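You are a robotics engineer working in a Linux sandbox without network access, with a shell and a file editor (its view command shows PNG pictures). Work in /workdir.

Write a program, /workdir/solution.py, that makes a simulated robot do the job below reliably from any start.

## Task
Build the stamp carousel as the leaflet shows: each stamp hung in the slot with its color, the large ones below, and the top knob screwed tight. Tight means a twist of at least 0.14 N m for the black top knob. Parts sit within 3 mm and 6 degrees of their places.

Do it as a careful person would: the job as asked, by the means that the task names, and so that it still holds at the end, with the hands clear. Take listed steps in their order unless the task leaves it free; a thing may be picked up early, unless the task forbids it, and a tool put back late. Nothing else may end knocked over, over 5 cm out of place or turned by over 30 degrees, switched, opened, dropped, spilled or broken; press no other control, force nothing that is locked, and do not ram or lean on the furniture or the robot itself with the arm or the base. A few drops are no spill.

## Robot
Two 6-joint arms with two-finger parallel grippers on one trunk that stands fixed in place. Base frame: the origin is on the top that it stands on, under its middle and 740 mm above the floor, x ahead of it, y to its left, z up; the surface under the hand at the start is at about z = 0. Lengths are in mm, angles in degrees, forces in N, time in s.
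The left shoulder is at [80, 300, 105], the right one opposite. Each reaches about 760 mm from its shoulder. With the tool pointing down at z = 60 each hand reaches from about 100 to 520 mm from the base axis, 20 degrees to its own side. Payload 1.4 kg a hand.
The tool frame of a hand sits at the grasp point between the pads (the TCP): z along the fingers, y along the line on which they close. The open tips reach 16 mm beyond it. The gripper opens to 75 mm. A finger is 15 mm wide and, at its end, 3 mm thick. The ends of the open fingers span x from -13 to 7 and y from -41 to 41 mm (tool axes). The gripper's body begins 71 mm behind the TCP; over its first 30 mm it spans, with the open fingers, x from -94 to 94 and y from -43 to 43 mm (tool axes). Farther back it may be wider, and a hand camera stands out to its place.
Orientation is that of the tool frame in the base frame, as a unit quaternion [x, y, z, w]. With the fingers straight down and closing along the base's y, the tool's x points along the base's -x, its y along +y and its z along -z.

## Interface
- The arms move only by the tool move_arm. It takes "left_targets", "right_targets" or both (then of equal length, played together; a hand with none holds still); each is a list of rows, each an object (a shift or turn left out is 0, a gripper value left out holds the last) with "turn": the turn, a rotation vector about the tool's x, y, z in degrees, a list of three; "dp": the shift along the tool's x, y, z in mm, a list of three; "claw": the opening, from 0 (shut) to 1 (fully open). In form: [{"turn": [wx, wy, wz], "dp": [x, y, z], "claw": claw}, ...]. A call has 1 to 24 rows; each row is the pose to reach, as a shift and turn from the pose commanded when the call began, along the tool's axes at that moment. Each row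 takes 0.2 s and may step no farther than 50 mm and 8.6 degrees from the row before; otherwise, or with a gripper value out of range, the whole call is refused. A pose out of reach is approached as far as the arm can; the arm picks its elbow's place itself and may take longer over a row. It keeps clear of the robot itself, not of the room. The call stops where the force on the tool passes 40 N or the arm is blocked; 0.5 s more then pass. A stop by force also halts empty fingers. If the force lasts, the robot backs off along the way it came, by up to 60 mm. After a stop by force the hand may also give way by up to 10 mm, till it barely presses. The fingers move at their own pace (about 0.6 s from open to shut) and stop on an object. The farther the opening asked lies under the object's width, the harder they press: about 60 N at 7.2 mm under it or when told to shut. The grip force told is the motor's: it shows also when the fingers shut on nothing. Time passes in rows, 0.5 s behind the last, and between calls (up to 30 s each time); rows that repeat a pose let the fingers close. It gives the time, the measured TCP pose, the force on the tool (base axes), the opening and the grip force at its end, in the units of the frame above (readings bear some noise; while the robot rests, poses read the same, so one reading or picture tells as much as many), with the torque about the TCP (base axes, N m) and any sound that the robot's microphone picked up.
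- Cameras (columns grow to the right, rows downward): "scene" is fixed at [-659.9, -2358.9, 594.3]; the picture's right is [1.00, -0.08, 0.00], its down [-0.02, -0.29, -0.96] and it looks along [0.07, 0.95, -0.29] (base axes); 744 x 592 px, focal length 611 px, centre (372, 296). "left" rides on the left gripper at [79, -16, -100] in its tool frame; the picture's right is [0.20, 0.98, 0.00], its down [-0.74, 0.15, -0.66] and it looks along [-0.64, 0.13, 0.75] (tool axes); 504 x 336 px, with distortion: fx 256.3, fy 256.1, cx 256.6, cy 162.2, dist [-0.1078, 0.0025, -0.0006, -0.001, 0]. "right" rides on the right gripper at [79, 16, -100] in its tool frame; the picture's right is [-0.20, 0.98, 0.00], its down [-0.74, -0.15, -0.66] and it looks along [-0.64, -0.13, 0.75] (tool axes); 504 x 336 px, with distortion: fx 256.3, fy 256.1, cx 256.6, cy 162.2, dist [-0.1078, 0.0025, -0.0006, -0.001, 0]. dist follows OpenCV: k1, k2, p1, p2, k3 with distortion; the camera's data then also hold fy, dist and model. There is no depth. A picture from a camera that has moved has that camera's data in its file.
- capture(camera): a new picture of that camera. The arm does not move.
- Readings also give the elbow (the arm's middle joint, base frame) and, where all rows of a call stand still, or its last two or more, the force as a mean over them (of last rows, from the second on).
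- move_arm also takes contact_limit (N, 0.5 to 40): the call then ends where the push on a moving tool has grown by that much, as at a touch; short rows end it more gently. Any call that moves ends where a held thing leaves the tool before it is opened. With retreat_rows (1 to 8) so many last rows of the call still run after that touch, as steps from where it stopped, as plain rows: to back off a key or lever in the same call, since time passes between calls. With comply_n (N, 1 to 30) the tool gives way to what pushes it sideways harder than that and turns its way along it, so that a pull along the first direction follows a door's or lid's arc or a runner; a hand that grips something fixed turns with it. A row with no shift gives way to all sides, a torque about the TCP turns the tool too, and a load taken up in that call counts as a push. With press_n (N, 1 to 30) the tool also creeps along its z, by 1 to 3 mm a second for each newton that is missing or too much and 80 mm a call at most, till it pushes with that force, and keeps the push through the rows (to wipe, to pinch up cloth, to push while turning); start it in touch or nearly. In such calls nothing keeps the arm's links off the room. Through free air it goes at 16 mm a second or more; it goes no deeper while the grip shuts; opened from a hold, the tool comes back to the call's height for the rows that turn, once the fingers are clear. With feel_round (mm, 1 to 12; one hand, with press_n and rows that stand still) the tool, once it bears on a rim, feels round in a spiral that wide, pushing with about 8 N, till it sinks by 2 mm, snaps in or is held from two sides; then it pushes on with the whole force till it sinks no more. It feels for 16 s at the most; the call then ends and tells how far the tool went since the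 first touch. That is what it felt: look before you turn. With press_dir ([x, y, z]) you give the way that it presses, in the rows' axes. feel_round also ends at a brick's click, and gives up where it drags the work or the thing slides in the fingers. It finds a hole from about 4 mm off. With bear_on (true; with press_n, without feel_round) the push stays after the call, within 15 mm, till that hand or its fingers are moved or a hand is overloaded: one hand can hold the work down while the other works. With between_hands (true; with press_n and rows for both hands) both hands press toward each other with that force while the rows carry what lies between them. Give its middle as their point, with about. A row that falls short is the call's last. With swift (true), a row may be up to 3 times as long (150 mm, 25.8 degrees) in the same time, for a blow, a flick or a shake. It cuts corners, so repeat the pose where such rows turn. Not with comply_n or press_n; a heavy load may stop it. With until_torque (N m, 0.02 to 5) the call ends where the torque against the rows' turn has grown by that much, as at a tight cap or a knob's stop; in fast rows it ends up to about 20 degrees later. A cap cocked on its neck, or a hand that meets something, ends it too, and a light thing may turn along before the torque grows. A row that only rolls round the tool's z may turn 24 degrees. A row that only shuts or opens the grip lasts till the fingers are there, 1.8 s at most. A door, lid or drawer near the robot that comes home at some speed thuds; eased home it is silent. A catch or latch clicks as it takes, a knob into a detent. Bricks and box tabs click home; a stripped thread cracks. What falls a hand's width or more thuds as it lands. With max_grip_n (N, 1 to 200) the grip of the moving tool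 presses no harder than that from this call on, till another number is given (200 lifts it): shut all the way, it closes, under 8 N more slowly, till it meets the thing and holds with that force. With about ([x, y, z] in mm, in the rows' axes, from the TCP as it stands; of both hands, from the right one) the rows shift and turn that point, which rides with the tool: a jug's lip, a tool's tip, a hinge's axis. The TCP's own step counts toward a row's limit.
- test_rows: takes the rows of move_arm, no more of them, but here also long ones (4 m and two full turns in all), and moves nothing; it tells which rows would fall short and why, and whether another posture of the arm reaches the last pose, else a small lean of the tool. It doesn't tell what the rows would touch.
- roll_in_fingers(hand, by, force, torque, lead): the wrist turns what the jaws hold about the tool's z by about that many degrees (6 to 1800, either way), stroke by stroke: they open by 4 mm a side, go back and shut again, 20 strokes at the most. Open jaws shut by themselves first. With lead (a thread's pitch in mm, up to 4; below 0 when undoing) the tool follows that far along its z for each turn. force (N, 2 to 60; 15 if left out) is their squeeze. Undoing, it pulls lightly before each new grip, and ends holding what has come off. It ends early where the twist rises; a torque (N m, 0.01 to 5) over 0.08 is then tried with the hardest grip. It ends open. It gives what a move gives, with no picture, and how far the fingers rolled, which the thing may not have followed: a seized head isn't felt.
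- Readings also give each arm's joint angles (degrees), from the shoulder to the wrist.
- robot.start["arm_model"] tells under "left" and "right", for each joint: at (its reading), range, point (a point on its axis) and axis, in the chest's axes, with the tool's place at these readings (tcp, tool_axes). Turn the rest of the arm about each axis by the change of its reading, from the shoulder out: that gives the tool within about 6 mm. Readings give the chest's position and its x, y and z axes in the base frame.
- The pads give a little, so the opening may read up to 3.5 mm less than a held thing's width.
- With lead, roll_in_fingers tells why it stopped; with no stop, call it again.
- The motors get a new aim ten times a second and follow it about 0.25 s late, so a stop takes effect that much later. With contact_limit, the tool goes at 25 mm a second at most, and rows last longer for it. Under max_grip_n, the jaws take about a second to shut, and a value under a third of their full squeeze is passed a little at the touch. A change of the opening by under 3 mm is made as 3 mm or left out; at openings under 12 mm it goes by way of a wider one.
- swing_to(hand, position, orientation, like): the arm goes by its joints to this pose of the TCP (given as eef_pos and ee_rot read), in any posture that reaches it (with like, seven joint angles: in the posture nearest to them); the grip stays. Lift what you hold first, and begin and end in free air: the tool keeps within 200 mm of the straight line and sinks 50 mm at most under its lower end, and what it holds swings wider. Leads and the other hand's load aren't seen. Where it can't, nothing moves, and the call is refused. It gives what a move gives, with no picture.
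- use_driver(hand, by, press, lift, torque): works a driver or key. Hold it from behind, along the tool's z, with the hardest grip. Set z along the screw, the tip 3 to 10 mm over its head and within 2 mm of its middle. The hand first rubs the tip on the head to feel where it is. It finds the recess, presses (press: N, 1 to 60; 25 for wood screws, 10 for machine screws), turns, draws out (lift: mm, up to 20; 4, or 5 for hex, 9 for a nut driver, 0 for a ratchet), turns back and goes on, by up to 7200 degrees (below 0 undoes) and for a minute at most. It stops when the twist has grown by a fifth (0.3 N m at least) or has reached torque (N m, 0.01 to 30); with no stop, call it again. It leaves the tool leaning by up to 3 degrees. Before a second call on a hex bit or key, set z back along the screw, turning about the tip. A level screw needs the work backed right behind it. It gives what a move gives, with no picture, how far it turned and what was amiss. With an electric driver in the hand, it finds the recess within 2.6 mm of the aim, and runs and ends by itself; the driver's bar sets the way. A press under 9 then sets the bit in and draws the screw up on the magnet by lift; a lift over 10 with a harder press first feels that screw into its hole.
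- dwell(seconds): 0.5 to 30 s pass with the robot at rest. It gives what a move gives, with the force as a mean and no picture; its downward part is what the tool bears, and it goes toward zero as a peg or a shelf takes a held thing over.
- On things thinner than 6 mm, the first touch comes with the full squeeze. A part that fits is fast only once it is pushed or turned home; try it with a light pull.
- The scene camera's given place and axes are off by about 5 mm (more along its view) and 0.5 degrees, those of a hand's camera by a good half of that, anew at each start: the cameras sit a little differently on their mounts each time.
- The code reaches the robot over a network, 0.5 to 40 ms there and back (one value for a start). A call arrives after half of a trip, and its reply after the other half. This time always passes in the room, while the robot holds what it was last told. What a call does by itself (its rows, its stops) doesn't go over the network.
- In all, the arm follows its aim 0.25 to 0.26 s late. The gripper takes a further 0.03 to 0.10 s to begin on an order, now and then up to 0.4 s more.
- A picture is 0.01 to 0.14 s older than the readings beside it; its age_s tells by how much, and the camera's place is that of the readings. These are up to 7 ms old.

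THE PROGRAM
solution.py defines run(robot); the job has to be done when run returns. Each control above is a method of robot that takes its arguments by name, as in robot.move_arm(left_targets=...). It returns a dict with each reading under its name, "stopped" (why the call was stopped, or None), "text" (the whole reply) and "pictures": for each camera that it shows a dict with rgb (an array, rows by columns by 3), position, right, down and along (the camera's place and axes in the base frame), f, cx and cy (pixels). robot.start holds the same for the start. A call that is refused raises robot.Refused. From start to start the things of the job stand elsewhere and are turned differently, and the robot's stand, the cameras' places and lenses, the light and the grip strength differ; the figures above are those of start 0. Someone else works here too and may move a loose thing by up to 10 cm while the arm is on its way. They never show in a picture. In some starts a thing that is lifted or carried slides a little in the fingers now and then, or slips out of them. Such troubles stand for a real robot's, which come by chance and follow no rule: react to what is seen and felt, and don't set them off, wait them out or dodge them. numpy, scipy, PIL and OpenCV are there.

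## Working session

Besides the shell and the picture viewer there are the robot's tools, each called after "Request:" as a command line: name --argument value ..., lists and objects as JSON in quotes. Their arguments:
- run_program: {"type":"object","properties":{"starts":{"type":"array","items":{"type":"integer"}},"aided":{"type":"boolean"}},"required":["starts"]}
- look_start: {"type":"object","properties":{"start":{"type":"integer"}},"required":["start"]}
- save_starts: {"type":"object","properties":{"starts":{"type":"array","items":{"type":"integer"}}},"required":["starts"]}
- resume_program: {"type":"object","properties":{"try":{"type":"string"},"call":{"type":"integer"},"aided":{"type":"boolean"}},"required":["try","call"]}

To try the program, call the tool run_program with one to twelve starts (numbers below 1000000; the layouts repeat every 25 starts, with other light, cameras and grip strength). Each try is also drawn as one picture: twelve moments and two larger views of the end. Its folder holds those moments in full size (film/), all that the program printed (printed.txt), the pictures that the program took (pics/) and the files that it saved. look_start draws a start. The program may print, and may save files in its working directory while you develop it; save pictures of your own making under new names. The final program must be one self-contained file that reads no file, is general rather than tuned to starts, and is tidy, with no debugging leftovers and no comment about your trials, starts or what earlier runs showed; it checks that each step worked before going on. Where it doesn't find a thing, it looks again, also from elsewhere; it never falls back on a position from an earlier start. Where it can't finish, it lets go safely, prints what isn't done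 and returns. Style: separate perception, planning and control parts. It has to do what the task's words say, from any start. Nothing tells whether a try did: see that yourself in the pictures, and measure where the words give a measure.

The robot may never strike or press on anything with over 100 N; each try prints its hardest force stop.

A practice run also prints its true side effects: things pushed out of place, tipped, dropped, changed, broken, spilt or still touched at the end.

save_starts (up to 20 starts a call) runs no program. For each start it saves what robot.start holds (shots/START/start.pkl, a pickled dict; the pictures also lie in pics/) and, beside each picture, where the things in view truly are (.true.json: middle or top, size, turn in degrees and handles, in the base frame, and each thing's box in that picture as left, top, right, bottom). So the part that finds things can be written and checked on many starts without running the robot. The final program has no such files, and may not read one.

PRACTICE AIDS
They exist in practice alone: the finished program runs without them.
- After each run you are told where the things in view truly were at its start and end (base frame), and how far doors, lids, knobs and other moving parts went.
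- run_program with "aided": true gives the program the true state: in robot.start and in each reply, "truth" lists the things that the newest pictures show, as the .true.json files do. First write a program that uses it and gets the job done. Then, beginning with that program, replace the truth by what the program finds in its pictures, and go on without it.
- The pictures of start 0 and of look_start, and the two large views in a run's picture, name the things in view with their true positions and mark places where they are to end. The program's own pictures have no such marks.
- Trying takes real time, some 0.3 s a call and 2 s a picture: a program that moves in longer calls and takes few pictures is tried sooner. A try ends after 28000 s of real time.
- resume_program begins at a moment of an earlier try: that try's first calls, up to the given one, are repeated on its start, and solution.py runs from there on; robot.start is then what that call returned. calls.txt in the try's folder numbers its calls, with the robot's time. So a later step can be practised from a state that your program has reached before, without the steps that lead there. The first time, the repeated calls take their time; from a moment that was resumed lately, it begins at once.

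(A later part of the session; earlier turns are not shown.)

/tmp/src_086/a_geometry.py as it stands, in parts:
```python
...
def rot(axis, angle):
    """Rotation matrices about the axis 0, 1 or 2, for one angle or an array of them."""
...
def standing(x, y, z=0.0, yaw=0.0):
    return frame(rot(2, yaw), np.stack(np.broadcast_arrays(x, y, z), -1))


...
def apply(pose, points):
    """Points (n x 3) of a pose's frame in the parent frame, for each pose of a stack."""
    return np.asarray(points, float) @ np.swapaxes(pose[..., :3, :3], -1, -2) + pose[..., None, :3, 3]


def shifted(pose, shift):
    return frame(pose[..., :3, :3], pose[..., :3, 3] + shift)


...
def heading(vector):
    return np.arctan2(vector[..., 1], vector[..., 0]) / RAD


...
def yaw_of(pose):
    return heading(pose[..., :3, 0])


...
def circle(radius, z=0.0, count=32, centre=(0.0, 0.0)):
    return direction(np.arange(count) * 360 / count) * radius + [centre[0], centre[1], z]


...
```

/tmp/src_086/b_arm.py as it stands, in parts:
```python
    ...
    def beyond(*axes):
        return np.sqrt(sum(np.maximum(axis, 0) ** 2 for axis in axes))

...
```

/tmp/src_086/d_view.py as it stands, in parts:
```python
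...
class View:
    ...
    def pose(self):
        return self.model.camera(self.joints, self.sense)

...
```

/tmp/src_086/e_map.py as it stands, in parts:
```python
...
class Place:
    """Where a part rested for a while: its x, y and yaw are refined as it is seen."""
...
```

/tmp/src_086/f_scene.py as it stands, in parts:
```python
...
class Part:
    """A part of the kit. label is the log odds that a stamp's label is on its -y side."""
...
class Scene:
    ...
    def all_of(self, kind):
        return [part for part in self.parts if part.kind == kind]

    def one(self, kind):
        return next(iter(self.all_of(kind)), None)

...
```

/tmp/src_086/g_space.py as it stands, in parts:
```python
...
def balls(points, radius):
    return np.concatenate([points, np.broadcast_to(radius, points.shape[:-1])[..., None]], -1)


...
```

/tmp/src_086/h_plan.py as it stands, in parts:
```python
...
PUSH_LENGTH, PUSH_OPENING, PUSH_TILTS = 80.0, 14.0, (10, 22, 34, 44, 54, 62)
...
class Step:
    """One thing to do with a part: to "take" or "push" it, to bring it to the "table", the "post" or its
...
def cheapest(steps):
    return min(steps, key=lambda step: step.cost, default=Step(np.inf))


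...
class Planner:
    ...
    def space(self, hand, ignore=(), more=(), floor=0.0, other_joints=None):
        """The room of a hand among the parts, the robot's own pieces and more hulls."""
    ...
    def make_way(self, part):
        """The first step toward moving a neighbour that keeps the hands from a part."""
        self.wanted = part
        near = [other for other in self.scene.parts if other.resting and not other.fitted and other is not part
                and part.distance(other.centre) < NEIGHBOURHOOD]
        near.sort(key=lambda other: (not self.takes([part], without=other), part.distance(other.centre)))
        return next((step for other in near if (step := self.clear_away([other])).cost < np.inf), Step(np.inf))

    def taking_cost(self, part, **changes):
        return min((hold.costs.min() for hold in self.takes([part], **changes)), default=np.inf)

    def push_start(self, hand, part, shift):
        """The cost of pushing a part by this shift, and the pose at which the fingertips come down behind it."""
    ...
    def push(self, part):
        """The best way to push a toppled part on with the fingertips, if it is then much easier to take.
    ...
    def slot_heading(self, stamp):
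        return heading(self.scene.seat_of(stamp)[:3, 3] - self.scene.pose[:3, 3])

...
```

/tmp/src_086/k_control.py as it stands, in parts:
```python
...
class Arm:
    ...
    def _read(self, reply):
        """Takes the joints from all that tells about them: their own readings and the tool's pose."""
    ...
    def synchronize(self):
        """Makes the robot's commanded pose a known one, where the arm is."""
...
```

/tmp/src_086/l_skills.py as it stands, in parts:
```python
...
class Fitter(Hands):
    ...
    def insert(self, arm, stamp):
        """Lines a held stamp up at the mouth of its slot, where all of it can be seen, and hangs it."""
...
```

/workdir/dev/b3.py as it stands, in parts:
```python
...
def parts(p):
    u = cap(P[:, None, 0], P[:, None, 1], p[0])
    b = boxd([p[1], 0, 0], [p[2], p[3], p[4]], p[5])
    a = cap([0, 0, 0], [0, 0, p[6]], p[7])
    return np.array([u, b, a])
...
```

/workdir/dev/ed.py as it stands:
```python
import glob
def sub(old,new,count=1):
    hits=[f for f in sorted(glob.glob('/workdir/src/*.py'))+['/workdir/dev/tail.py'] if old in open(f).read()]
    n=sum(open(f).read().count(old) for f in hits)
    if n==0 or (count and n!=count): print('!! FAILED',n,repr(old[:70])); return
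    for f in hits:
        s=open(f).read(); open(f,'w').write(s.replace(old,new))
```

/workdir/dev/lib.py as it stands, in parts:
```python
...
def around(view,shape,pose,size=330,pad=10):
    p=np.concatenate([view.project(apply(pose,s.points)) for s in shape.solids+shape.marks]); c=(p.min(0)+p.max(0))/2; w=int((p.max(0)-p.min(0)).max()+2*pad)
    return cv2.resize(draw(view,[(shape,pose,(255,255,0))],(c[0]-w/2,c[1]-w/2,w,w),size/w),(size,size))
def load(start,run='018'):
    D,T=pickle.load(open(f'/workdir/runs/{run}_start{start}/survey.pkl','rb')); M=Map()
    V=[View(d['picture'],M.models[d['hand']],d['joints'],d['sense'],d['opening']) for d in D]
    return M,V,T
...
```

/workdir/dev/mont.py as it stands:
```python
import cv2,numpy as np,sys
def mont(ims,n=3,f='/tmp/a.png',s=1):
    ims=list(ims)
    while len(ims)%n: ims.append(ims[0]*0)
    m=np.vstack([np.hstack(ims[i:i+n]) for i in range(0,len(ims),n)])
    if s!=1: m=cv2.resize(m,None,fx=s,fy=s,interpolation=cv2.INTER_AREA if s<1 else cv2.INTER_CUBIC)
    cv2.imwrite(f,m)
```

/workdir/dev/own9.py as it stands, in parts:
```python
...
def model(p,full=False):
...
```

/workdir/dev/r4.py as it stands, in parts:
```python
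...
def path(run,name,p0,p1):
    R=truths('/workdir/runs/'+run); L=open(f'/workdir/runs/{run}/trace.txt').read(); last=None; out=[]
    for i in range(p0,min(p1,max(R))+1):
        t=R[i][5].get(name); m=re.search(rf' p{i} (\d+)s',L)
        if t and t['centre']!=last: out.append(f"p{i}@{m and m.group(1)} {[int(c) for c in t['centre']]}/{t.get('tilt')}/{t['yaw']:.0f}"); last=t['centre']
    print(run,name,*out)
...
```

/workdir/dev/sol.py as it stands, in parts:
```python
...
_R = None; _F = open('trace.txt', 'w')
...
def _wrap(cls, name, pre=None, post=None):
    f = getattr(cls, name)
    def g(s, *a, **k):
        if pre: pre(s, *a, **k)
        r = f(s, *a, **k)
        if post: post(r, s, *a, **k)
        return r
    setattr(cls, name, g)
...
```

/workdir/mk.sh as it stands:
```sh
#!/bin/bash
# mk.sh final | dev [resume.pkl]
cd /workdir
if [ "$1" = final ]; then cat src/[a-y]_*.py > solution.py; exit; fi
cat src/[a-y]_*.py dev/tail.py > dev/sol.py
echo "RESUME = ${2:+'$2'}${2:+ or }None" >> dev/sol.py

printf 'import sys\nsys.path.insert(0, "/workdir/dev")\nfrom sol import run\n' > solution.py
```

```bash
cd /workdir && cut -c1-140 runs/087_start932/printed.txt | uniq -c | head -24; grep -v "s move_arm$\|s capture$\|s test_rows$" runs/087_start932/calls.txt | head -8 | cut -c1-160; grep -n swing_to runs/087_start932/calls.txt | awk '{print $1}' | cut -d: -f2 | tr '\n' ' '; ./mk.sh dev
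```

```text
      1 Trying again: stopped in row 7 (left hand): the held thing left the tool; the commanded pose is now the measured one.
      1 Trying again: stopped in row 6 (left hand): the held thing left the tool; the commanded pose is now the measured one.
     22 Trying again: the hand would come too near the robot's body.
      1 Trying again: row 20 (row 20: the arm would meet the robot's body; short by 6.0 mm and 2.0 degrees).
      1 Trying again: row 20 (row 20: the arm would meet the robot's body; short by 7.0 mm and 2.0 degrees).
      1 Trying again: row 20 (row 20: the arm would meet the robot's body; short by 5.0 mm and 2.0 degrees).
      1 Trying again: row 20 (row 20: the arm would meet the robot's body; short by 7.0 mm and 2.0 degrees).
      1 Trying again: row 20 (row 20: the arm would meet the robot's body; short by 8.0 mm and 2.0 degrees).
      1 Trying again: row 18 (row 18: the arm would meet the robot's body; short by 8.0 mm and 4.0 degrees).
      1 Trying again: row 20 (row 20: the arm would meet the robot's body; short by 10.0 mm and 3.0 degrees).
      1 Trying again: row 20 (row 20: the arm would meet the robot's body; short by 9.0 mm and 2.0 degrees).
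      1 Trying again: row 20 (row 20: the arm would meet the robot's body; short by 6.0 mm and 2.0 degrees).
      1 Trying again: row 20 (row 20: the arm would meet the robot's body; short by 8.0 mm and 2.0 degrees).
      1 Trying again: row 20 (row 20: the arm would meet the robot's body; short by 8.0 mm and 3.0 degrees).
      2 Trying again: row 20 (row 20: the arm would meet the robot's body; short by 6.0 mm and 2.0 degrees).
      1 Trying again: row 20 (row 20: the arm would meet the robot's body; short by 8.0 mm and 2.0 degrees).
      3 Trying again: row 20 (row 20: the arm would meet the robot's body; short by 6.0 mm and 2.0 degrees).
      1 Trying again: row 20 (row 20: the arm would meet the robot's body; short by 7.0 mm and 2.0 degrees).
      1 Trying again: row 20 (row 20: the arm would meet the robot's body; short by 8.0 mm and 2.0 degrees).
      1 Trying again: row 20 (row 20: the arm would meet the robot's body; short by 6.0 mm and 2.0 degrees).
      1 Trying again: row 20 (row 20: the arm would meet the robot's body; short by 7.0 mm and 2.0 degrees).
      1 Not done: large blue stamp not fitted.
1 1.2 s swing_to
3 5.3 s swing_to
6 9.3 s swing_to
8 12.1 s swing_to
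25 45.9 s swing_to
40 76.7 s swing_to
55 106.9 s swing_to
59 117.0 s swing_to
1 3 6 8 25 40 55 59 135 284 474 479 486 493 500 505 512 519 526 531 538 545 552 559 566 571 578 585 587 589 596 598 600 605 607 609 616 618 620 627 629 631 636 638 655 662 664 666 673 675 677 682 684 686 693 695 697 704 706 708 713 715 717 724 726 728 735 737 739 744 746 748 755 757 759 766 768 770 775 777 779 786 788 790 797 799 801 806 808 1278 
```

Request:
run_program --starts '[932,922]' --aided true

```text
start 932: the program ran to its end; ended at 1756 s after 894 calls; force stops 0; side effects: none; picture: runs/088_start932/film.png
truly, at the start (base frame, mm): long wooden sleeve middle [513.0, 421.0, 33.0], turned 117.0 degrees; large stamp wheel middle [407.0, 865.0, 15.0], turned 88.0 degrees; large red stamp middle [365.0, 667.0, 32.0], turned -15.0 degrees; large blue stamp middle [156.0, 401.0, 32.0], turned 75.0 degrees; large yellow stamp middle [218.0, 611.0, 32.0], turned -89.0 degrees; large purple stamp middle [67.0, 616.0, 32.0], turned 124.0 degrees; large green stamp middle [72.0, 744.0, 32.0], turned -13.0 degrees; large pink stamp middle [285.0, 593.0, 32.0], turned -148.0 degrees; large teal stamp middle [365.0, 540.0, 32.0], turned -120.0 degrees; large orange stamp middle [215.0, 475.0, 32.0], turned 100.0 degrees; short wooden sleeve middle [431.0, 680.0, 23.0], turned -49.0 degrees; small stamp wheel middle [328.0, 275.0, 15.0], turned -89.0 degrees; small black stamp middle [153.0, 179.0, 29.0], turned -65.0 degrees; small orange stamp middle [359.0, 140.0, 29.0], turned -162.0 degrees; small green stamp middle [190.0, 319.0, 29.0], turned -11.0 degrees; small red stamp middle [510.0, 377.0, 29.0], turned 81.0 degrees
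truly, at the end (base frame, mm): large stamp wheel middle [333.0, 441.0, 98.0], turned -65.0 degrees; large red stamp middle [363.0, 377.0, 75.0], turned 26.0 degrees; large blue stamp middle [398.0, 417.0, 75.0], turned 69.0 degrees; large pink stamp middle [268.0, 464.0, 75.0], turned -110.0 degrees; large teal stamp middle [270.0, 412.0, 75.0], turned -66.0 degrees; large orange stamp middle [308.0, 376.0, 75.0], turned -18.0 degrees; small stamp wheel middle [332.0, 441.0, 173.0], turned 81.0 degrees; small orange stamp middle [292.0, 474.0, 153.0], turned -128.0 degrees; small green stamp middle [282.0, 423.0, 153.0], turned -69.0 degrees; small red stamp middle [324.0, 391.0, 153.0], turned -10.0 degrees; small blue stamp middle [372.0, 409.0, 153.0], turned 50.0 degrees; small yellow stamp middle [380.0, 459.0, 153.0], turned 111.0 degrees; brass collar middle [332.0, 441.0, 192.0], turned 102.0 degrees; black top knob middle [332.0, 441.0, 212.0], turned 88.0 degrees; carousel foot middle [332.0, 441.0, 104.0], turned -94.0 degrees; binder back board middle [325.0, -326.0, 41.0], turned -90.0 degrees
The carousel is built and its knob is tight.
VERDICT ?black top knob -1/-0.6/te6 0/-0.2/bl0 -1/-0.7/bl1 -1/-0.8/bl4 1/0.7/re0 0/-0.7/pu3 0/1.1/gr2 -1/0.7/ye2 2/-0.4/or7 1/-0.1/or1 0/-0.6/gr4 0/-1.1/pi5 -1/-1.4/re3 0/-0.7/ye5
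calls 894 pics 190 clock 1756 real 990 cpu 103

start 922: the program ran to its end; ended at 1928 s after 969 calls; force stops 0; side effects: none; picture: runs/088_start922/film.png
truly, at the start (base frame, mm): long wooden sleeve middle [491.0, 51.0, 33.0], turned -157.0 degrees; large stamp wheel middle [450.0, 475.0, 15.0], turned -70.0 degrees; large blue stamp middle [292.0, 466.0, 32.0], turned -36.0 degrees; large yellow stamp middle [286.0, 585.0, 32.0], turned -124.0 degrees; large purple stamp middle [217.0, 455.0, 32.0], turned -14.0 degrees; large green stamp middle [295.0, 359.0, 32.0], turned 84.0 degrees; large pink stamp middle [238.0, 526.0, 32.0], turned 14.0 degrees; large orange stamp middle [24.0, 443.0, 32.0], turned 106.0 degrees; short wooden sleeve middle [305.0, 118.0, 23.0], turned 164.0 degrees; small stamp wheel middle [363.0, -8.0, 15.0], turned 178.0 degrees; small black stamp middle [142.0, 171.0, 29.0], turned -150.0 degrees; small orange stamp middle [501.0, 285.0, 29.0], turned -116.0 degrees; small green stamp middle [154.0, 374.0, 29.0], turned 96.0 degrees; small blue stamp middle [445.0, 263.0, 29.0], turned 71.0 degrees; small yellow stamp middle [451.0, 105.0, 29.0], turned -142.0 degrees; brass collar middle [260.0, -35.0, 4.0], turned -92.0 degrees
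truly, at the end (base frame, mm): large stamp wheel middle [335.0, 241.0, 98.0], turned 152.0 degrees; large red stamp middle [274.0, 272.0, 75.0], turned -115.0 degrees; large blue stamp middle [268.0, 220.0, 75.0], turned -72.0 degrees; large yellow stamp middle [303.0, 179.0, 75.0], turned -25.0 degrees; large purple stamp middle [355.0, 174.0, 75.0], turned 16.0 degrees; large green stamp middle [397.0, 209.0, 75.0], turned 62.0 degrees; large pink stamp middle [401.0, 262.0, 75.0], turned 108.0 degrees; large orange stamp middle [315.0, 307.0, 75.0], turned -163.0 degrees; short wooden sleeve middle [335.0, 240.0, 136.0], turned 126.0 degrees; small stamp wheel middle [334.0, 241.0, 173.0], turned 167.0 degrees; small black stamp middle [283.0, 253.0, 153.0], turned -104.0 degrees; small orange stamp middle [299.0, 204.0, 153.0], turned -44.0 degrees; small green stamp middle [349.0, 191.0, 153.0], turned 17.0 degrees; small red stamp middle [385.0, 229.0, 153.0], turned 76.0 degrees; small yellow stamp middle [320.0, 290.0, 153.0], turned -163.0 degrees; brass collar middle [334.0, 240.0, 192.0], turned -22.0 degrees
Trying again: stopped in row 6 (left hand): the held thing left the tool; the commanded pose is now the measured one.
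The carousel is built and its knob is tight.
VERDICT !brass collar [ -75. -276. -188.] ?black top knob 0/-0.2/gr4 -1/0.4/re3 -1/0.4/bl0 0/-1.0/ye5 0/-1.0/or7 3/-1.6/re0 -1/-1.1/bl4 1/0.2/bl1 -1/-0.1/pu3 1/-1.1/te6 0/0.2/gr2 1/-0.7/pi5 3/-0.2/ye2 -1/-1.1/or1
calls 969 pics 214 clock 1928 real 1097 cpu 129
```

```bash
cd /workdir && sed -n '470,503p;578,604p' runs/087_start932/calls.txt | awk '{printf "%s:%s:%s ", $1,$2,substr($4,1,5)}'; echo; python3 - <<'E'
import glob,json,cv2,numpy as np
ims=[]
for f in sorted(glob.glob('runs/087_start932/pics/*.json'),key=lambda f:int(f.split('/')[-1].split('_')[0])):
    n,h=f.split('/')[-1][:-5].split('_'); n=int(n)
    if 478<=n<=720 and h!='scene':
        j=json.load(open(f)); print(n,h[0],np.round(j['position']).astype(int),end='; ')
        im=cv2.resize(cv2.rotate(cv2.imread(f[:-4]+'png'),cv2.ROTATE_180),(336,224)); cv2.putText(im,f'{n}{h}',(2,14),0,.5,(0,255,255)); ims.append(im)
ims=ims[:4]+ims[len(ims)//2:len(ims)//2+2]+ims[-2:]
cv2.imwrite('/tmp/a.png',np.vstack([np.hstack(ims[:4]),np.hstack(ims[4:8])]))
E
```

```text
470:1015.9:captu 471:1016.1:test_ 472:1016.8:move_ 473:1033.1:move_ 474:1033.9:swing 475:1038.8:move_ 476:1038.8:captu 477:1039.7:move_ 478:1044.7:move_ 479:1045.4:swing 480:1049.7:move_ 481:1051.4:move_ 482:1051.4:captu 483:1051.6:test_ 484:1052.3:move_ 485:1068.4:move_ 486:1069.1:swing 487:1070.5:move_ 488:1075.8:move_ 489:1075.8:captu 490:1076.7:move_ 491:1078.1:move_ 492:1083.4:move_ 493:1084.1:swing 494:1088.3:move_ 495:1090.2:move_ 496:1090.2:captu 497:1090.4:test_ 498:1091.1:move_ 499:1107.7:move_ 500:1108.4:swing 501:1112.5:move_ 502:1112.5:captu 503:1113.5:move_ 578:1332.6:swing 579:1333.8:move_ 580:1339.4:move_ 581:1339.4:captu 582:1340.4:move_ 583:1341.3:move_ 584:1346.6:move_ 585:1347.3:swing 586:1351.9:move_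 587:1352.6:swing 588:1369.5:move_ 589:1370.2:swing 590:1371.6:move_ 591:1376.9:move_ 592:1376.9:captu 593:1377.9:move_ 594:1379.2:move_ 595:1384.5:move_ 596:1385.2:swing 597:1389.8:move_ 598:1390.5:swing 599:1408.2:move_ 600:1408.9:swing 601:1413.9:move_ 602:1413.9:captu 603:1414.8:move_ 604:1419.6:move_ 
479 l [151 297 214]; 485 l [150 297 215]; 492 l [151 297 214]; 498 l [150 297 214]; 504 l [151 297 215]; 511 l [151 297 214]; 517 l [151 297 214]; 523 l [151 298 215]; 530 r [ 91  75 134]; 536 l [150 298 215]; 543 r [250  96 134]; 551 l [151 298 214]; 557 r [ 77 -14 226]; 563 l [151 297 215]; 571 r [293  18 220]; 578 l [151 297 215]; 584 r [ 93  70 136]; 590 l [151 297 215]; 598 r [195 -58 260]; 605 l [150 298 215]; 612 r [250  95 136]; 619 l [151 297 213]; 626 r [ 74 -14 223]; 632 l [150 297 215]; 639 r [342 -62 159]; 651 r [292  20 218]; 661 r [ 92  72 138]; 672 r [195 -56 264]; 683 r [249  97 135]; 694 r [ 79 -11 224]; 703 l [215 596 153]; 705 l [167 582 173]; 707 l [109 443 155]; 710 l [171 293 155]; 712 l [258 231 154]; 714 l [447 283 153]; 719 r [341 -61 159]; 
```

View /tmp/a.png

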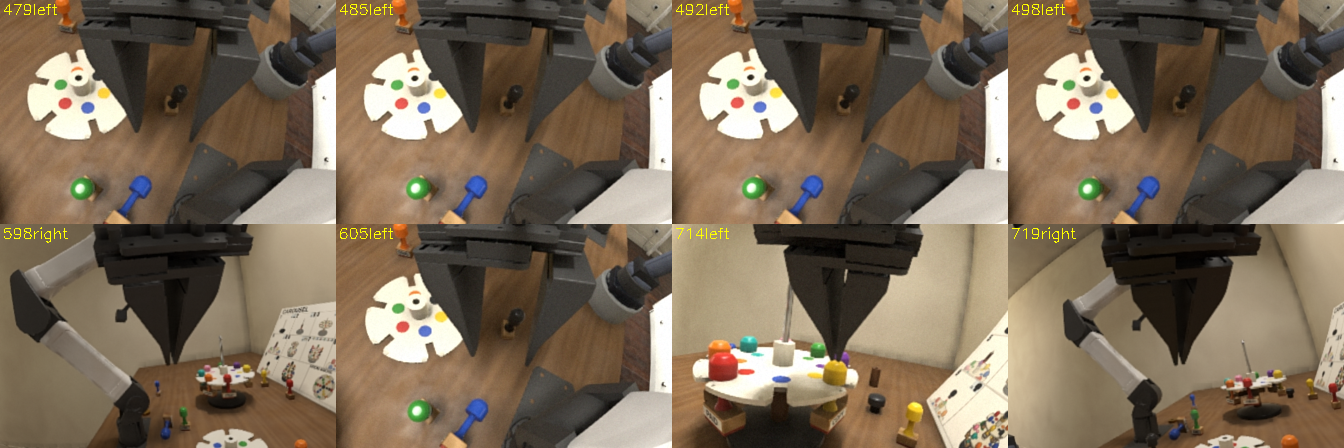

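```bash
cd /workdir && python3 - <<'E'
import sys; sys.path.insert(0,'/workdir/dev')
from ed import sub
sub('''        if step.cost == np.inf:
            step = self.planner.make_way(parts[0])''','''        if step.cost > self.planner.DEAR:
            step = cheapest([step, self.planner.make_way(parts[0])])''')
sub('''    SWITCH, REPEAT, TURN, BLIND, OBLIQUE, RELAY, PUSH = 0.4, 1.2, 1.5, 2.0, 2.0, 4.5, 8.0
''','''    SWITCH, REPEAT, TURN, BLIND, OBLIQUE, RELAY, PUSH, DEAR = 0.4, 1.2, 1.5, 2.0, 2.0, 4.5, 8.0, 24.0
''')
E
grep -h "^\[[0-9]* p[0-9]* [0-9]*s\] \(TAKE\|TABLE\|POST\|SLOT\|TURN\|PUSH\)" runs/07[78]_*/trace.txt runs/08[458]_*/trace.txt | awk '{for(i=1;i<=NF;i++) if($i=="cost") print $(i+1), $4}' | sort -n | awk '{c[int($1/4)*4]++} END{for(k in c) print k, c[k]}' | sort -n | tr '\n' ';'; echo; grep "TAKE\|AUDIT " runs/088_start932/trace.txt | cut -c1-90 | sed -n '1,16p'; ls runs/088_start932/st | sort -n | tr '\n' ' ' | cut -c1-420
```

```text
0 1700;4 233;8 25;12 10;
[71 p24 160s] TAKE left long sleeve cost 1.1 tilt 60 way 0 ang 0.0 [499.3 425.8   0. ]
[98 p29 223s] TAKE left small wheel cost 4.5 tilt 0 way 0 ang 0.0 [316.8 279.4   0. ]
[116 p33 254s] TAKE left large teal stamp cost 4.5 tilt 25 way 0 ang 0.0 [352.2 544.2   0.
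[135 p37 290s] TAKE left large wheel cost 3.9 tilt 46 way 1 ang 0.0 [390.6 868.3   0. ]
[163 p43 342s] TAKE left large green stamp cost 0.2 tilt 25 way 0 ang 0.0 [ 58.  746.2   0
[184 p48 379s] TAKE left large purple stamp cost 1.9 tilt 33 way 0 ang 0.0 [ 54.5 618.3   
[206 p53 426s] TAKE left large blue stamp cost 2.6 tilt 12 way 0 ang 0.0 [145.  404.3   0.
[229 p58 468s] TAKE left large pink stamp cost 2.7 tilt 12 way 2 ang 0.0 [271.8 596.6   0.
[267 p67 550s] TAKE left large yellow stamp cost 0.1 tilt 25 way 0 ang 0.0 [204.3 614.    
[305 p76 630s] TAKE left large teal stamp cost 0.2 tilt 25 way 0 ang 0.0 [200. 719.   0.]
[337 p84 693s] TAKE left large red stamp cost 0.3 tilt 25 way 0 ang 0.0 [350.6 671.6   0. 
[375 p93 764s] TAKE left large orange stamp cost 1.8 tilt 12 way 0 ang 0.0 [202.7 478.5   
[396 p98 805s] AUDIT large stamp
[409 p104 828s] TAKE left short sleeve cost 0.0 tilt 40 way 0 ang 0.0 [416.  685.6   0. ]
[433 p109 874s] TAKE left small wheel cost 0.1 tilt 25 way 0 ang 0.0 [259.9 223.5   0. ]
[461 p115 924s] TAKE left small black stamp cost 0.8 tilt 25 way 0 ang 0.0 [143.1 181.9   
71.pkl 81.pkl 98.pkl 107.pkl 116.pkl 126.pkl 135.pkl 144.pkl 158.pkl 161.pkl 163.pkl 172.pkl 184.pkl 194.pkl 206.pkl 216.pkl 229.pkl 239.pkl 251.pkl 267.pkl 276.pkl 287.pkl 305.pkl 314.pkl 323.pkl 337.pkl 347.pkl 360.pkl 375.pkl 384.pkl 409.pkl 418.pkl 433.pkl 442.pkl 454.pkl 457.pkl 461.pkl 472.pkl 483.pkl 493.pkl 505.pkl 516.pkl 528.pkl 544.pkl 553.pkl 562.pkl 580.pkl 590.pkl 601.pkl 612.pkl 630.pkl 639.pkl 652.pkl
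```

```bash
cd /workdir && sed -i 's/4.5, 8.0, 24.0$/4.5, 8.0, 20.0/' src/h_plan.py && cat > dev/EXP <<'E'
def _patch(job):
    sc = job.scene; w = sc.one('large wheel')
    red = next(p for p in sc.all_of('large stamp') if p.color == 'red'); blue = next(p for p in sc.all_of('large stamp') if p.color == 'blue')
    w.place.offset = standing(0, 0, 0, -106 - job.planner.slot_heading(red)) @ w.place.offset
    blue.place, blue.lost, blue.fitted = Place(standing(135, 330)), True, False
    sc.one('small wheel').place = Place(standing(*sc.one('small wheel').pose[:2, 3], 0, yaw_of(sc.one('small wheel').pose)))
    for a in job.arms.values():
        a._read(_R.start); a.claw = a.opening / 75; a.synchronize()
    job.active = None
_wrap(Job, 'build', _patch)
E
grep -n "small wheel" runs/088_start932/trace.txt | head -4 | cut -c1-150; python3 - <<'E'
import sys; sys.path.insert(0,'/workdir/dev')
from lib import *
job=pickle.load(open('/workdir/runs/088_start932/st/409.pkl','rb'))
print([(str(p),p.pose[:2,3].round()) for p in job.scene.parts if p.resting])
E
echo 260 > dev/UNTIL; ./mk.sh dev 088_start932/409
```

```text
1:[67 p22 136s] round 24 ['left', 'right'] [('large wheel', array([390. , 869.7])), ('small wheel', array([316.9, 281.8])), ('foot', array([322.3, 445
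7:[71 p24 160s] SURVEY large wheel[390. 868.]-1/0.0 small wheel[317. 279.]-28/0.0 foot[323. 444.]-2/0.0 knob[431. 563.]1/0.0 long sleeve[499. 426.]4/0
21:[98 p29 223s] TAKE left small wheel cost 4.5 tilt 0 way 0 ang 0.0 [316.8 279.4   0. ]
25:[107 p31 241s] TABLE left small wheel cost 4.5 tilt -1 way 0 ang 0.0 [260.  223.5   0. ]
[('small wheel', array([260., 224.])), ('foot', array([323., 445.])), ('knob', array([432., 563.])), ('small black stamp', array([143., 181.])), ('small blue stamp', array([ 98., 561.])), ('short sleeve', array([416., 686.])), ('small green stamp', array([179., 322.])), ('small orange stamp', array([350., 145.])), ('small red stamp', array([498., 383.])), ('collar', array([ 65., 427.])), ('small yellow stamp', array([481., 497.]))]
```

Request:
resume_program --try "087_start932" --call 473 --aided true

```text
start 932: the program ran to its end; ended at 1912 s after 270 calls; force stops 0; side effects: none; picture: runs/089_start932/film.png
truly, at the start (base frame, mm): long wooden sleeve middle [513.0, 421.0, 33.0], turned 117.0 degrees; large stamp wheel middle [407.0, 865.0, 15.0], turned 88.0 degrees; large red stamp middle [365.0, 667.0, 32.0], turned -15.0 degrees; large blue stamp middle [156.0, 401.0, 32.0], turned 75.0 degrees; large yellow stamp middle [218.0, 611.0, 32.0], turned -89.0 degrees; large purple stamp middle [67.0, 616.0, 32.0], turned 124.0 degrees; large green stamp middle [72.0, 744.0, 32.0], turned -13.0 degrees; large pink stamp middle [285.0, 593.0, 32.0], turned -148.0 degrees; large teal stamp middle [365.0, 540.0, 32.0], turned -120.0 degrees; large orange stamp middle [215.0, 475.0, 32.0], turned 100.0 degrees; short wooden sleeve middle [431.0, 680.0, 23.0], turned -49.0 degrees; small stamp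 wheel middle [328.0, 275.0, 15.0], turned -89.0 degrees; small black stamp middle [153.0, 179.0, 29.0], turned -65.0 degrees; small orange stamp middle [359.0, 140.0, 29.0], turned -162.0 degrees; small green stamp middle [190.0, 319.0, 29.0], turned -11.0 degrees; small red stamp middle [510.0, 377.0, 29.0], turned 81.0 degrees
truly, at the end (base frame, mm): long wooden sleeve middle [335.0, 440.0, 51.0], turned 98.0 degrees; large stamp wheel middle [335.0, 439.0, 98.0], turned -101.0 degrees; large red stamp middle [323.0, 371.0, 75.0], turned -12.0 degrees; large blue stamp middle [114.0, 241.0, 16.0], turned -105.0 degrees; large yellow stamp middle [403.0, 427.0, 75.0], turned 80.0 degrees; large purple stamp middle [393.0, 477.0, 75.0], turned 125.0 degrees; large green stamp middle [349.0, 507.0, 75.0], turned 168.0 degrees; large pink stamp middle [297.0, 497.0, 75.0], turned -148.0 degrees; large teal stamp middle [267.0, 454.0, 75.0], turned -100.0 degrees; large orange stamp middle [277.0, 401.0, 75.0], turned -54.0 degrees; short wooden sleeve middle [431.0, 680.0, 23.0], turned -49.0 degrees; small stamp wheel middle [246.0, 762.0, 15.0], turned -10.0 degrees; small black stamp middle [153.0, 653.0, 29.0], turned 40.0 degrees; small orange stamp middle [359.0, 140.0, 29.0], turned -162.0 degrees; small red stamp middle [510.0, 377.0, 29.0], turned 81.0 degrees; small blue stamp middle [111.0, 558.0, 29.0], turned 86.0 degrees
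Trying again: the hand would come too near the robot's body.
Trying again: the hand would come too near the robot's body.
Trying again: the hand would come too near the robot's body.
Trying again: the large blue stamp was not found.
calls 679 pics 69 clock 1912 real 588 cpu 367
```

```bash
cd /workdir && grep -v "side look\|  wheel \|  hung \|  held \|  width\|  seen\|release" runs/089_start932/trace.txt | cut -c1-170 | head -60
```

```text
[411 p0 1035s] SEARCH large blue stamp
[419 p3 1044s]   refind large blue stamp (220, 0.7) True [ 3.6 15.7] 82 label 0.0 lean 100 101
[419 p3 1044s] TAKE left small green stamp cost 4.9 tilt 12 way 0 ang 0.0 [178.8 322.1   0. ]
[429 p5 1087s] TABLE left small green stamp cost 4.5 tilt 11 way 0 ang 0.0 [260.  629.7   0. ]
[439 p7 1106s] TAKE left collar cost 5.5 tilt -15 way 0 ang 0.0 [ 65.3 427.1   0. ]
[448 p9 1131s] TABLE left collar cost 5.0 tilt -14 way 0 ang 0.0 [185.  584.7   0. ]
[457 p11 1144s] TAKE left small black stamp cost 4.5 tilt 12 way 0 ang 0.0 [143.1 181.4   0. ]
[467 p13 1178s] TABLE left small black stamp cost 4.5 tilt 12 way 0 ang 0.0 [140.  659.6   0. ]
[476 p15 1195s] TAKE left small wheel cost 4.5 tilt 25 way 0 ang 0.0 [260.4 223.8   0. ]
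[486 p17 1224s] TABLE left small wheel cost 4.5 tilt 25 way 0 ang 0.0 [230.  764.5   0. ]
[496 p19 1244s] PUSH left large blue stamp cost 1.1 tilt -107 way 0 ang 0.0 [178.5 276.4  20.7]
[496 p19 1244s]   push from [138.5 345.6  20.7] lean 99.5 by [ 40.  -69.3] axis [-0.1 -1. ] tool z [-0.1 -0.1 -1. ]
[504 p19 1293s] SEARCH large blue stamp
[511 p22 1300s]   refind large blue stamp (220, 0.7) False [0. 0.] 0 label 0.0 lean 100 101
[522 p25 1333s]   refind large blue stamp (220, 0.7) False [0. 0.] 0 label 0.0 lean 100 101
[522 p25 1333s]   close look [166.5 297.2  20. ]
[525 p26 1357s]   refind large blue stamp (240, 0.66) True [-32.1   7.5] -26 label 0.0 lean 100 101
[525 p26 1357s] PUSH left large blue stamp cost 4.5 tilt -112 way 0 ang 0.0 [174.4 373.9  20.7]
[525 p26 1357s]   push from [134.4 304.7  20.7] lean 99.5 by [40.  69.3] axis [-0.6 -0.8] tool z [-0.4  0.1 -0.9]
[530 p26 1392s]   TROUBLE the hand would come too near the robot's body
[530 p26 1392s] PUSH left large blue stamp cost 4.2 tilt 108 way 0 ang 0.0 [174.4 373.9  20.7]
[530 p26 1392s]   push from [134.4 304.7  20.7] lean 99.5 by [40.  69.3] axis [-0.6 -0.8] tool z [-0.4  0.1 -0.9]
[538 p26 1433s] SEARCH large blue stamp
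[546 p29 1446s]   refind large blue stamp (220, 0.7) True [-30.9 -30.8] 7 label 0.0 lean 100 101
[546 p29 1446s] PUSH left large blue stamp cost 6.4 tilt -71 way 0 ang 0.0 [171.5 391.6  20.7]
[546 p29 1446s]   push from [131.5 322.3  20.7] lean 99.5 by [40.  69.3] axis [-0.5 -0.9] tool z [-0.3  0.5 -0.8]
[550 p29 1480s]   TROUBLE the hand would come too near the robot's body
[550 p29 1480s] PUSH left large blue stamp cost 8.7 tilt -79 way 0 ang 0.0 [171.5 391.6  20.7]
[550 p29 1480s]   push from [131.5 322.3  20.7] lean 99.5 by [40.  69.3] axis [-0.5 -0.9] tool z [-0.3  0.5 -0.8]
[557 p29 1515s] SEARCH large blue stamp
[564 p32 1524s]   refind large blue stamp (220, 0.7) True [-34.1 -39.5] 13 label 0.0 lean 100 101
[564 p32 1524s] PUSH left large blue stamp cost 12.2 tilt -99 way 0 ang 0.0 [125.4 251.4  20.7]
[564 p32 1524s]   push from [125.4 331.4  20.7] lean 99.5 by [ -0. -80.] axis [-0.3 -1. ] tool z [-0.4  0.1 -0.9]
[572 p32 1564s] SEARCH large blue stamp
[579 p35 1572s]   refind large blue stamp (220, 0.7) True [-11.4  -3.7] -5 label 0.0 lean 100 101
[579 p35 1572s] PUSH left large blue stamp cost 12.2 tilt 114 way 0 ang 0.0 [114.  191.6  20.7]
[579 p35 1572s]   push from [114.  271.6  20.7] lean 99.5 by [ -0. -80.] axis [-0.3 -0.9] tool z [-0.6 -0.  -0.8]
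[583 p35 1606s]   TROUBLE the hand would come too near the robot's body
[583 p35 1606s] PUSH left large blue stamp cost 13.2 tilt -100 way 0 ang 0.0 [154.  340.9  20.7]
[583 p35 1606s]   push from [114.  271.6  20.7] lean 99.5 by [40.  69.3] axis [-0.3 -0.9] tool z [-0.4  0.1 -0.9]
[591 p35 1647s] SEARCH large blue stamp
[598 p38 1656s]   refind large blue stamp (220, 0.7) False [0. 0.] 0 label 0.0 lean 100 101
[609 p41 1689s]   refind short sleeve (125, 0.7) False [0. 0.] 0 label 0.0 lean 0 0
[609 p41 1689s]   refind large blue stamp (220, 0.7) False [0. 0.] 0 label 0.0 lean 100 101
[609 p41 1689s]   close look [142.  320.1  20. ]
[611 p42 1712s]   refind large blue stamp (240, 0.66) False [0. 0.] 0 label 0.0 lean 100 101
[611 p42 1712s]   close look [142.  320.1  20. ]
[613 p43 1720s]   refind large blue stamp (240, 0.66) False [0. 0.] 0 label 0.0 lean 100 101
[613 p43 1720s]   close look [252.  320.1  20. ]
[617 p44 1734s]   refind large blue stamp (240, 0.66) False [0. 0.] 0 label 0.0 lean 100 101
[617 p44 1734s]   close look [176.  424.7  20. ]
[619 p45 1742s]   refind large blue stamp (240, 0.66) False [0. 0.] 0 label 0.0 lean 100 101
[619 p45 1742s]   close look [ 53.  384.8  20. ]
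[619 p45 1742s]   close look [ 53.  255.5  20. ]
[624 p46 1757s]   refind large blue stamp (240, 0.66) False [0. 0.] 0 label 0.0 lean 100 101
[624 p46 1757s]   close look [176.  215.5  20. ]
[626 p47 1766s]   refind large blue stamp (240, 0.66) False [0. 0.] 0 label 0.0 lean 100 101
[668 p64 1861s] round 29 ['left', 'right'] [('large wheel', array([321.8, 444.1])), ('small wheel', array([231.4, 765.6])), ('foot', array([322.1, 444.3])), ('knob', arra
[668 p64 1861s]   refind large blue stamp (500, 0.66) False [0. 0.] 0 label 0.0 lean 100 101
[668 p64 1861s]   TROUBLE the large blue stamp was not found
```

```bash
cd /workdir/dev && cat > p1.py <<'E'
from lib import *
job=pickle.load(open('/workdir/runs/089_start932/st/496.pkl','rb')); sc=job.scene; P=job.planner
b=next(p for p in sc.all_of('large stamp') if p.color=='blue'); print(b.pose[:3,3],b.centre, P.arms['left'].model.base[:3,3], P.taking_cost(b))
pts=apply(b.pose,b.shape.cloud)
for hand in ('left','right'):
  for sh in circle(80,count=12):
    rooms=P.space(hand,[b]).around(balls(pts+np.linspace(0,1,5)[:,None,None]*sh,0))
    c,st=P.push_start(hand,b,sh)
    if c<np.inf:
        short,far=(Part(b.kind,Place(shifted(b.pose,s*sh),b.place.rest)) for s in (.7,1.4))
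        print(hand,sh[:2].round(),rooms.round(),round(c,1),st[:3,3].round(),st[:3,2].round(2),round(P.taking_cost(short,without=b),1),round(P.taking_cost(far,without=b),1))
E
python3 p1.py; grep -a "SHORT\|STOP" ../runs/089_start932/trace.txt | cut -c1-200 | head; sed -n '/^49[6-9] /p;/^5[0-6][0-9] /p' ../runs/089_start932/calls.txt | sed -n '62,76p' | tr '\n' ' '
```

```text
[138.53 345.65  20.75] [131.07 295.21  12.21] [ 59.7  300.44  -3.65] 11.818462775174623
left [40. 69.] [21. 30. 30. 30. 30.] 4.8 [130. 265.  21.] [-0.35  0.6  -0.72] 0.2 0.3
left [ 0. 80.] [21. 21. 21. 21. 21.] 2.1 [142. 270.  20.] [-0.43  0.36 -0.83] 6.8 2.5
left [-40.  69.] [21. 11.  1.  0.  0.] 2.3 [161. 278.  21.] [-0.29  0.24 -0.93] inf inf
left [-69.  40.] [21.  4.  0.  0.  0.] 4.5 [192. 285.  21.] [-0.43  0.36 -0.83] inf inf
left [-80.   0.] [21.  1.  0.  0.  0.] 7.0 [197. 312.  21.] [-0.28  0.48 -0.83] inf inf
left [-69. -40.] [21.  4.  0.  0.  0.] 7.3 [196. 329.  21.] [-0.28  0.48 -0.83] inf inf
left [-40. -69.] [21. 11.  1.  0.  0.] 4.8 [166. 354.  21.] [-0.35  0.6  -0.72] inf inf
left [ -0. -80.] [21. 21. 21. 21. 21.] 2.8 [139. 374.  21.] [-0.29 -0.24 -0.93] 7.7 0.5
left [ 40. -69.] [21. 30. 30. 30. 30.] 3.8 [126. 366.  20.] [-0.13 -0.11 -0.98] 0.3 0.1
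right [40. 69.] [10. 20. 30. 30. 30.] 6.4 [128. 257.  21.] [-0.44  0.76 -0.47] 0.2 0.3
right [ 0. 80.] [10. 11. 13. 10. 11.] 4.7 [155. 256.  21.] [-0.44  0.76 -0.47] 6.8 2.5
right [-40. -69.] [ 10.   3.  -7. -21. -27.] 7.1 [165. 321.  19.] [-0.44  0.76 -0.47] inf inf
right [ -0. -80.] [10. 13. 11. 10. 13.] 5.3 [154. 310.  22.] [-0.4   0.7  -0.59] 7.7 0.5
557 1239.7 s move_arm 558 1243.1 s move_arm 559 1243.1 s capture 560 1244.0 s move_arm 561 1270.8 s move_arm 562 1273.8 s move_arm 563 1279.1 s move_arm 564 1279.1 s test_rows 565 1280.7 s move_arm 566 1286.0 s move_arm 567 1290.7 s move_arm 568 1293.0 s move_arm 569 1294.0 s move_arm 
```

```bash
cd /workdir && rm -f dev/EXP && echo 90 > dev/UNTIL && python3 - <<'E'
import sys; sys.path.insert(0,'/workdir/dev')
from ed import sub
sub('''PUSH_LENGTH, PUSH_OPENING, PUSH_TILTS = 80.0, 14.0, (10, 22, 34, 44, 54, 62)''','''PUSHES = np.vstack([circle(80, count=12), circle(125, count=12)])
PUSH_OPENING, PUSH_TILTS = 14.0, (10, 22, 34, 44, 54, 62)''')
sub('''        It may come to lie short of the end of the push, or beyond."""''','''        It may come to lie short of the end of the push, or beyond, and it slips off a slanting one."""''')
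sub('''itertools.product(self.hands, circle(PUSH_LENGTH, count=12)):''','''itertools.product(self.hands, PUSHES):''')
sub('''                steps.append(Step(cost - rooms[-1] / 10, "push",''','''                cost += 8 * abs(np.prod(part.pose[:2, 2] @ rot(2, heading(shift))[:2, :2]))
                steps.append(Step(cost - rooms[-1] / 10, "push",''')
E
grep -n PUSH_LENGTH src/*; ./mk.sh dev 089_start932/496
```

```text
(no output)
```

Request:
resume_program --try "089_start932" --call 560 --aided true

```text
start 932: the program ran to its end; ended at 1636 s after 93 calls; force stops 0; side effects: none; picture: runs/090_start932/film.png
truly, at the start (base frame, mm): long wooden sleeve middle [513.0, 421.0, 33.0], turned 117.0 degrees; large stamp wheel middle [407.0, 865.0, 15.0], turned 88.0 degrees; large red stamp middle [365.0, 667.0, 32.0], turned -15.0 degrees; large blue stamp middle [156.0, 401.0, 32.0], turned 75.0 degrees; large yellow stamp middle [218.0, 611.0, 32.0], turned -89.0 degrees; large purple stamp middle [67.0, 616.0, 32.0], turned 124.0 degrees; large green stamp middle [72.0, 744.0, 32.0], turned -13.0 degrees; large pink stamp middle [285.0, 593.0, 32.0], turned -148.0 degrees; large teal stamp middle [365.0, 540.0, 32.0], turned -120.0 degrees; large orange stamp middle [215.0, 475.0, 32.0], turned 100.0 degrees; short wooden sleeve middle [431.0, 680.0, 23.0], turned -49.0 degrees; small stamp wheel middle [328.0, 275.0, 15.0], turned -89.0 degrees; small black stamp middle [153.0, 179.0, 29.0], turned -65.0 degrees; small orange stamp middle [359.0, 140.0, 29.0], turned -162.0 degrees; small green stamp middle [190.0, 319.0, 29.0], turned -11.0 degrees; small red stamp middle [510.0, 377.0, 29.0], turned 81.0 degrees
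truly, at the end (base frame, mm): large stamp wheel middle [335.0, 439.0, 98.0], turned -101.0 degrees; large red stamp middle [323.0, 371.0, 75.0], turned -12.0 degrees; large blue stamp middle [138.0, 315.0, 16.0], turned -118.0 degrees; large yellow stamp middle [403.0, 427.0, 75.0], turned 80.0 degrees; large purple stamp middle [393.0, 477.0, 75.0], turned 125.0 degrees; large green stamp middle [349.0, 507.0, 75.0], turned 168.0 degrees; large pink stamp middle [297.0, 497.0, 75.0], turned -148.0 degrees; large teal stamp middle [267.0, 454.0, 75.0], turned -100.0 degrees; large orange stamp middle [277.0, 401.0, 75.0], turned -54.0 degrees; short wooden sleeve middle [431.0, 680.0, 23.0], turned -49.0 degrees; small stamp wheel middle [246.0, 760.0, 15.0], turned -6.0 degrees; small black stamp middle [153.0, 653.0, 29.0], turned 40.0 degrees; small orange stamp middle [359.0, 140.0, 29.0], turned -162.0 degrees; small green stamp middle [272.0, 624.0, 29.0], turned 78.0 degrees; small red stamp middle [510.0, 377.0, 29.0], turned 81.0 degrees; small blue stamp middle [111.0, 558.0, 29.0], turned 86.0 degrees
Trying again: the hand would come too near the robot's body.
Trying again: the hand would come too near the robot's body.
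calls 589 pics 17 clock 1636 real 344 cpu 259
```

```bash
cd /workdir && grep -v "side look\|  wheel \|  hung \|  held \|  width\|  seen\|release" runs/090_start932/trace.txt | cut -c1-150 | head -32; awk '$1>560 && $1<575 {printf "%s:%s:%s ", $1,$2,substr($4,1,5)}' runs/090_start932/calls.txt
```

```text
[496 p0 0s] TAKE left large blue stamp cost 25.1 tilt 92 way 2 ang 0.0 [138.5 345.6  20.7]
[503 p1 1286s]   TROUBLE the hand would come too near the robot's body
[503 p1 1286s] PUSH left large blue stamp cost 4.6 tilt -25 way 0 ang 0.0 [178.5 414.9  20.7]
[503 p1 1286s]   push from [138.5 345.6  20.7] lean 99.5 by [40.  69.3] axis [-0.1 -1. ] tool z [-0.3  0.6 -0.7]
[511 p1 1339s] SEARCH large blue stamp
[518 p4 1349s]   refind large blue stamp (220, 0.7) True [-41.5 -18.5] 14 label 0.0 lean 100 101
[518 p4 1349s] TAKE left large blue stamp cost 27.4 tilt 65 way 4 ang 0.0 [125.1 375.6  20.7]
[525 p5 1392s]   TROUBLE the hand would come too near the robot's body
[525 p5 1392s] PUSH left large blue stamp cost 4.1 tilt -90 way 0 ang 0.0 [187.6 267.4  20.7]
[525 p5 1392s]   push from [125.1 375.6  20.7] lean 99.5 by [  62.5 -108.3] axis [ 0.1 -1. ] tool z [-0.4  0.1 -0.9]
[534 p5 1454s] SEARCH large blue stamp
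[541 p8 1462s]   refind large blue stamp (220, 0.7) True [-27.4  22.7] -32 label 0.0 lean 100 101
[541 p8 1462s] PUSH right large blue stamp cost 3.3 tilt -66 way 0 ang 0.0 [181.4 391.9  20.7]
[541 p8 1462s]   push from [141.4 322.6  20.7] lean 99.5 by [40.  69.3] axis [-0.4 -0.9] tool z [-0.4  0.8 -0.5]
[552 p8 1524s] SEARCH large blue stamp
[561 p11 1538s]   refind large blue stamp (220, 0.7) False [0. 0.] 0 label 0.0 lean 100 101
[573 p14 1573s]   refind short sleeve (125, 0.7) False [0. 0.] 0 label 0.0 lean 0 0
[573 p14 1573s]   refind large blue stamp (220, 0.7) True [-28.4 -37.2] -2 label 0.0 lean 100 101
[573 p14 1573s] PUSH left large blue stamp cost 4.7 tilt -92 way 0 ang 0.0 [181.  403.1  20.7]
[573 p14 1573s]   push from [141.  333.8  20.7] lean 99.5 by [40.  69.3] axis [-0.5 -0.9] tool z [-0.4  0.4 -0.8]
[582 p14 1627s] SEARCH large blue stamp
[589 p17 1636s]   refind large blue stamp (220, 0.7) True [-27.3 -39. ] -0 label 0.0 lean 100 101
561:1274.7:move_ 562:1278.1:move_ 563:1283.4:move_ 564:1285.1:move_ 565:1285.1:captu 566:1285.3:test_ 567:1286.0:move_ 568:1316.9:move_ 569:1321.0:move_ 570:1326.3:move_ 571:1326.3:test_ 572:1327.1:move_ 573:1332.4:move_ 574:1337.1:move_ 
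```

```bash
cd /workdir && python3 - <<'E'
import sys; sys.path.insert(0,'/workdir/dev')
from ed import sub
sub('''                cost += 8 * abs(np.prod(part.pose[:2, 2] @ rot(2, heading(shift))[:2, :2]))
''','''                cost += self.PUSH * (abs(np.prod(part.pose[:2, 2] @ rot(2, heading(shift))[:2, :2])) > 0.26)
''')
E
cd dev && cat > p2.py <<'E'
from lib import *
job=pickle.load(open(f'/workdir/runs/090_start932/st/{sys.argv[1]}.pkl','rb')); sc=job.scene; P=job.planner
b=next(p for p in sc.all_of('large stamp') if p.color=='blue')
_c=cheapest; seen=[]
def cheapest(steps):
    seen[:]=list(steps); return _c(seen)
P.push(b); print(sys.argv[1],b.pose[:2,3],b.pose[:2,2],round(P.taking_cost(b),1),[(s.hand[0],(s.pose-b.pose)[:2,3].round().tolist(),round(float(s.cost),1)) for s in sorted(seen,key=lambda s:s.cost)[:4]])
E
for n in 503 525 541 573; do python3 p2.py $n & done; wait
```

```text
525 [125.07 375.64] [ 0.1  -0.98] 16.5 []
573 [140.99 333.85] [-0.46 -0.87] inf []
541 [141.39 322.57] [-0.44 -0.88] inf []
503 [138.53 345.65] [-0.14 -0.98] 13.4 []
```

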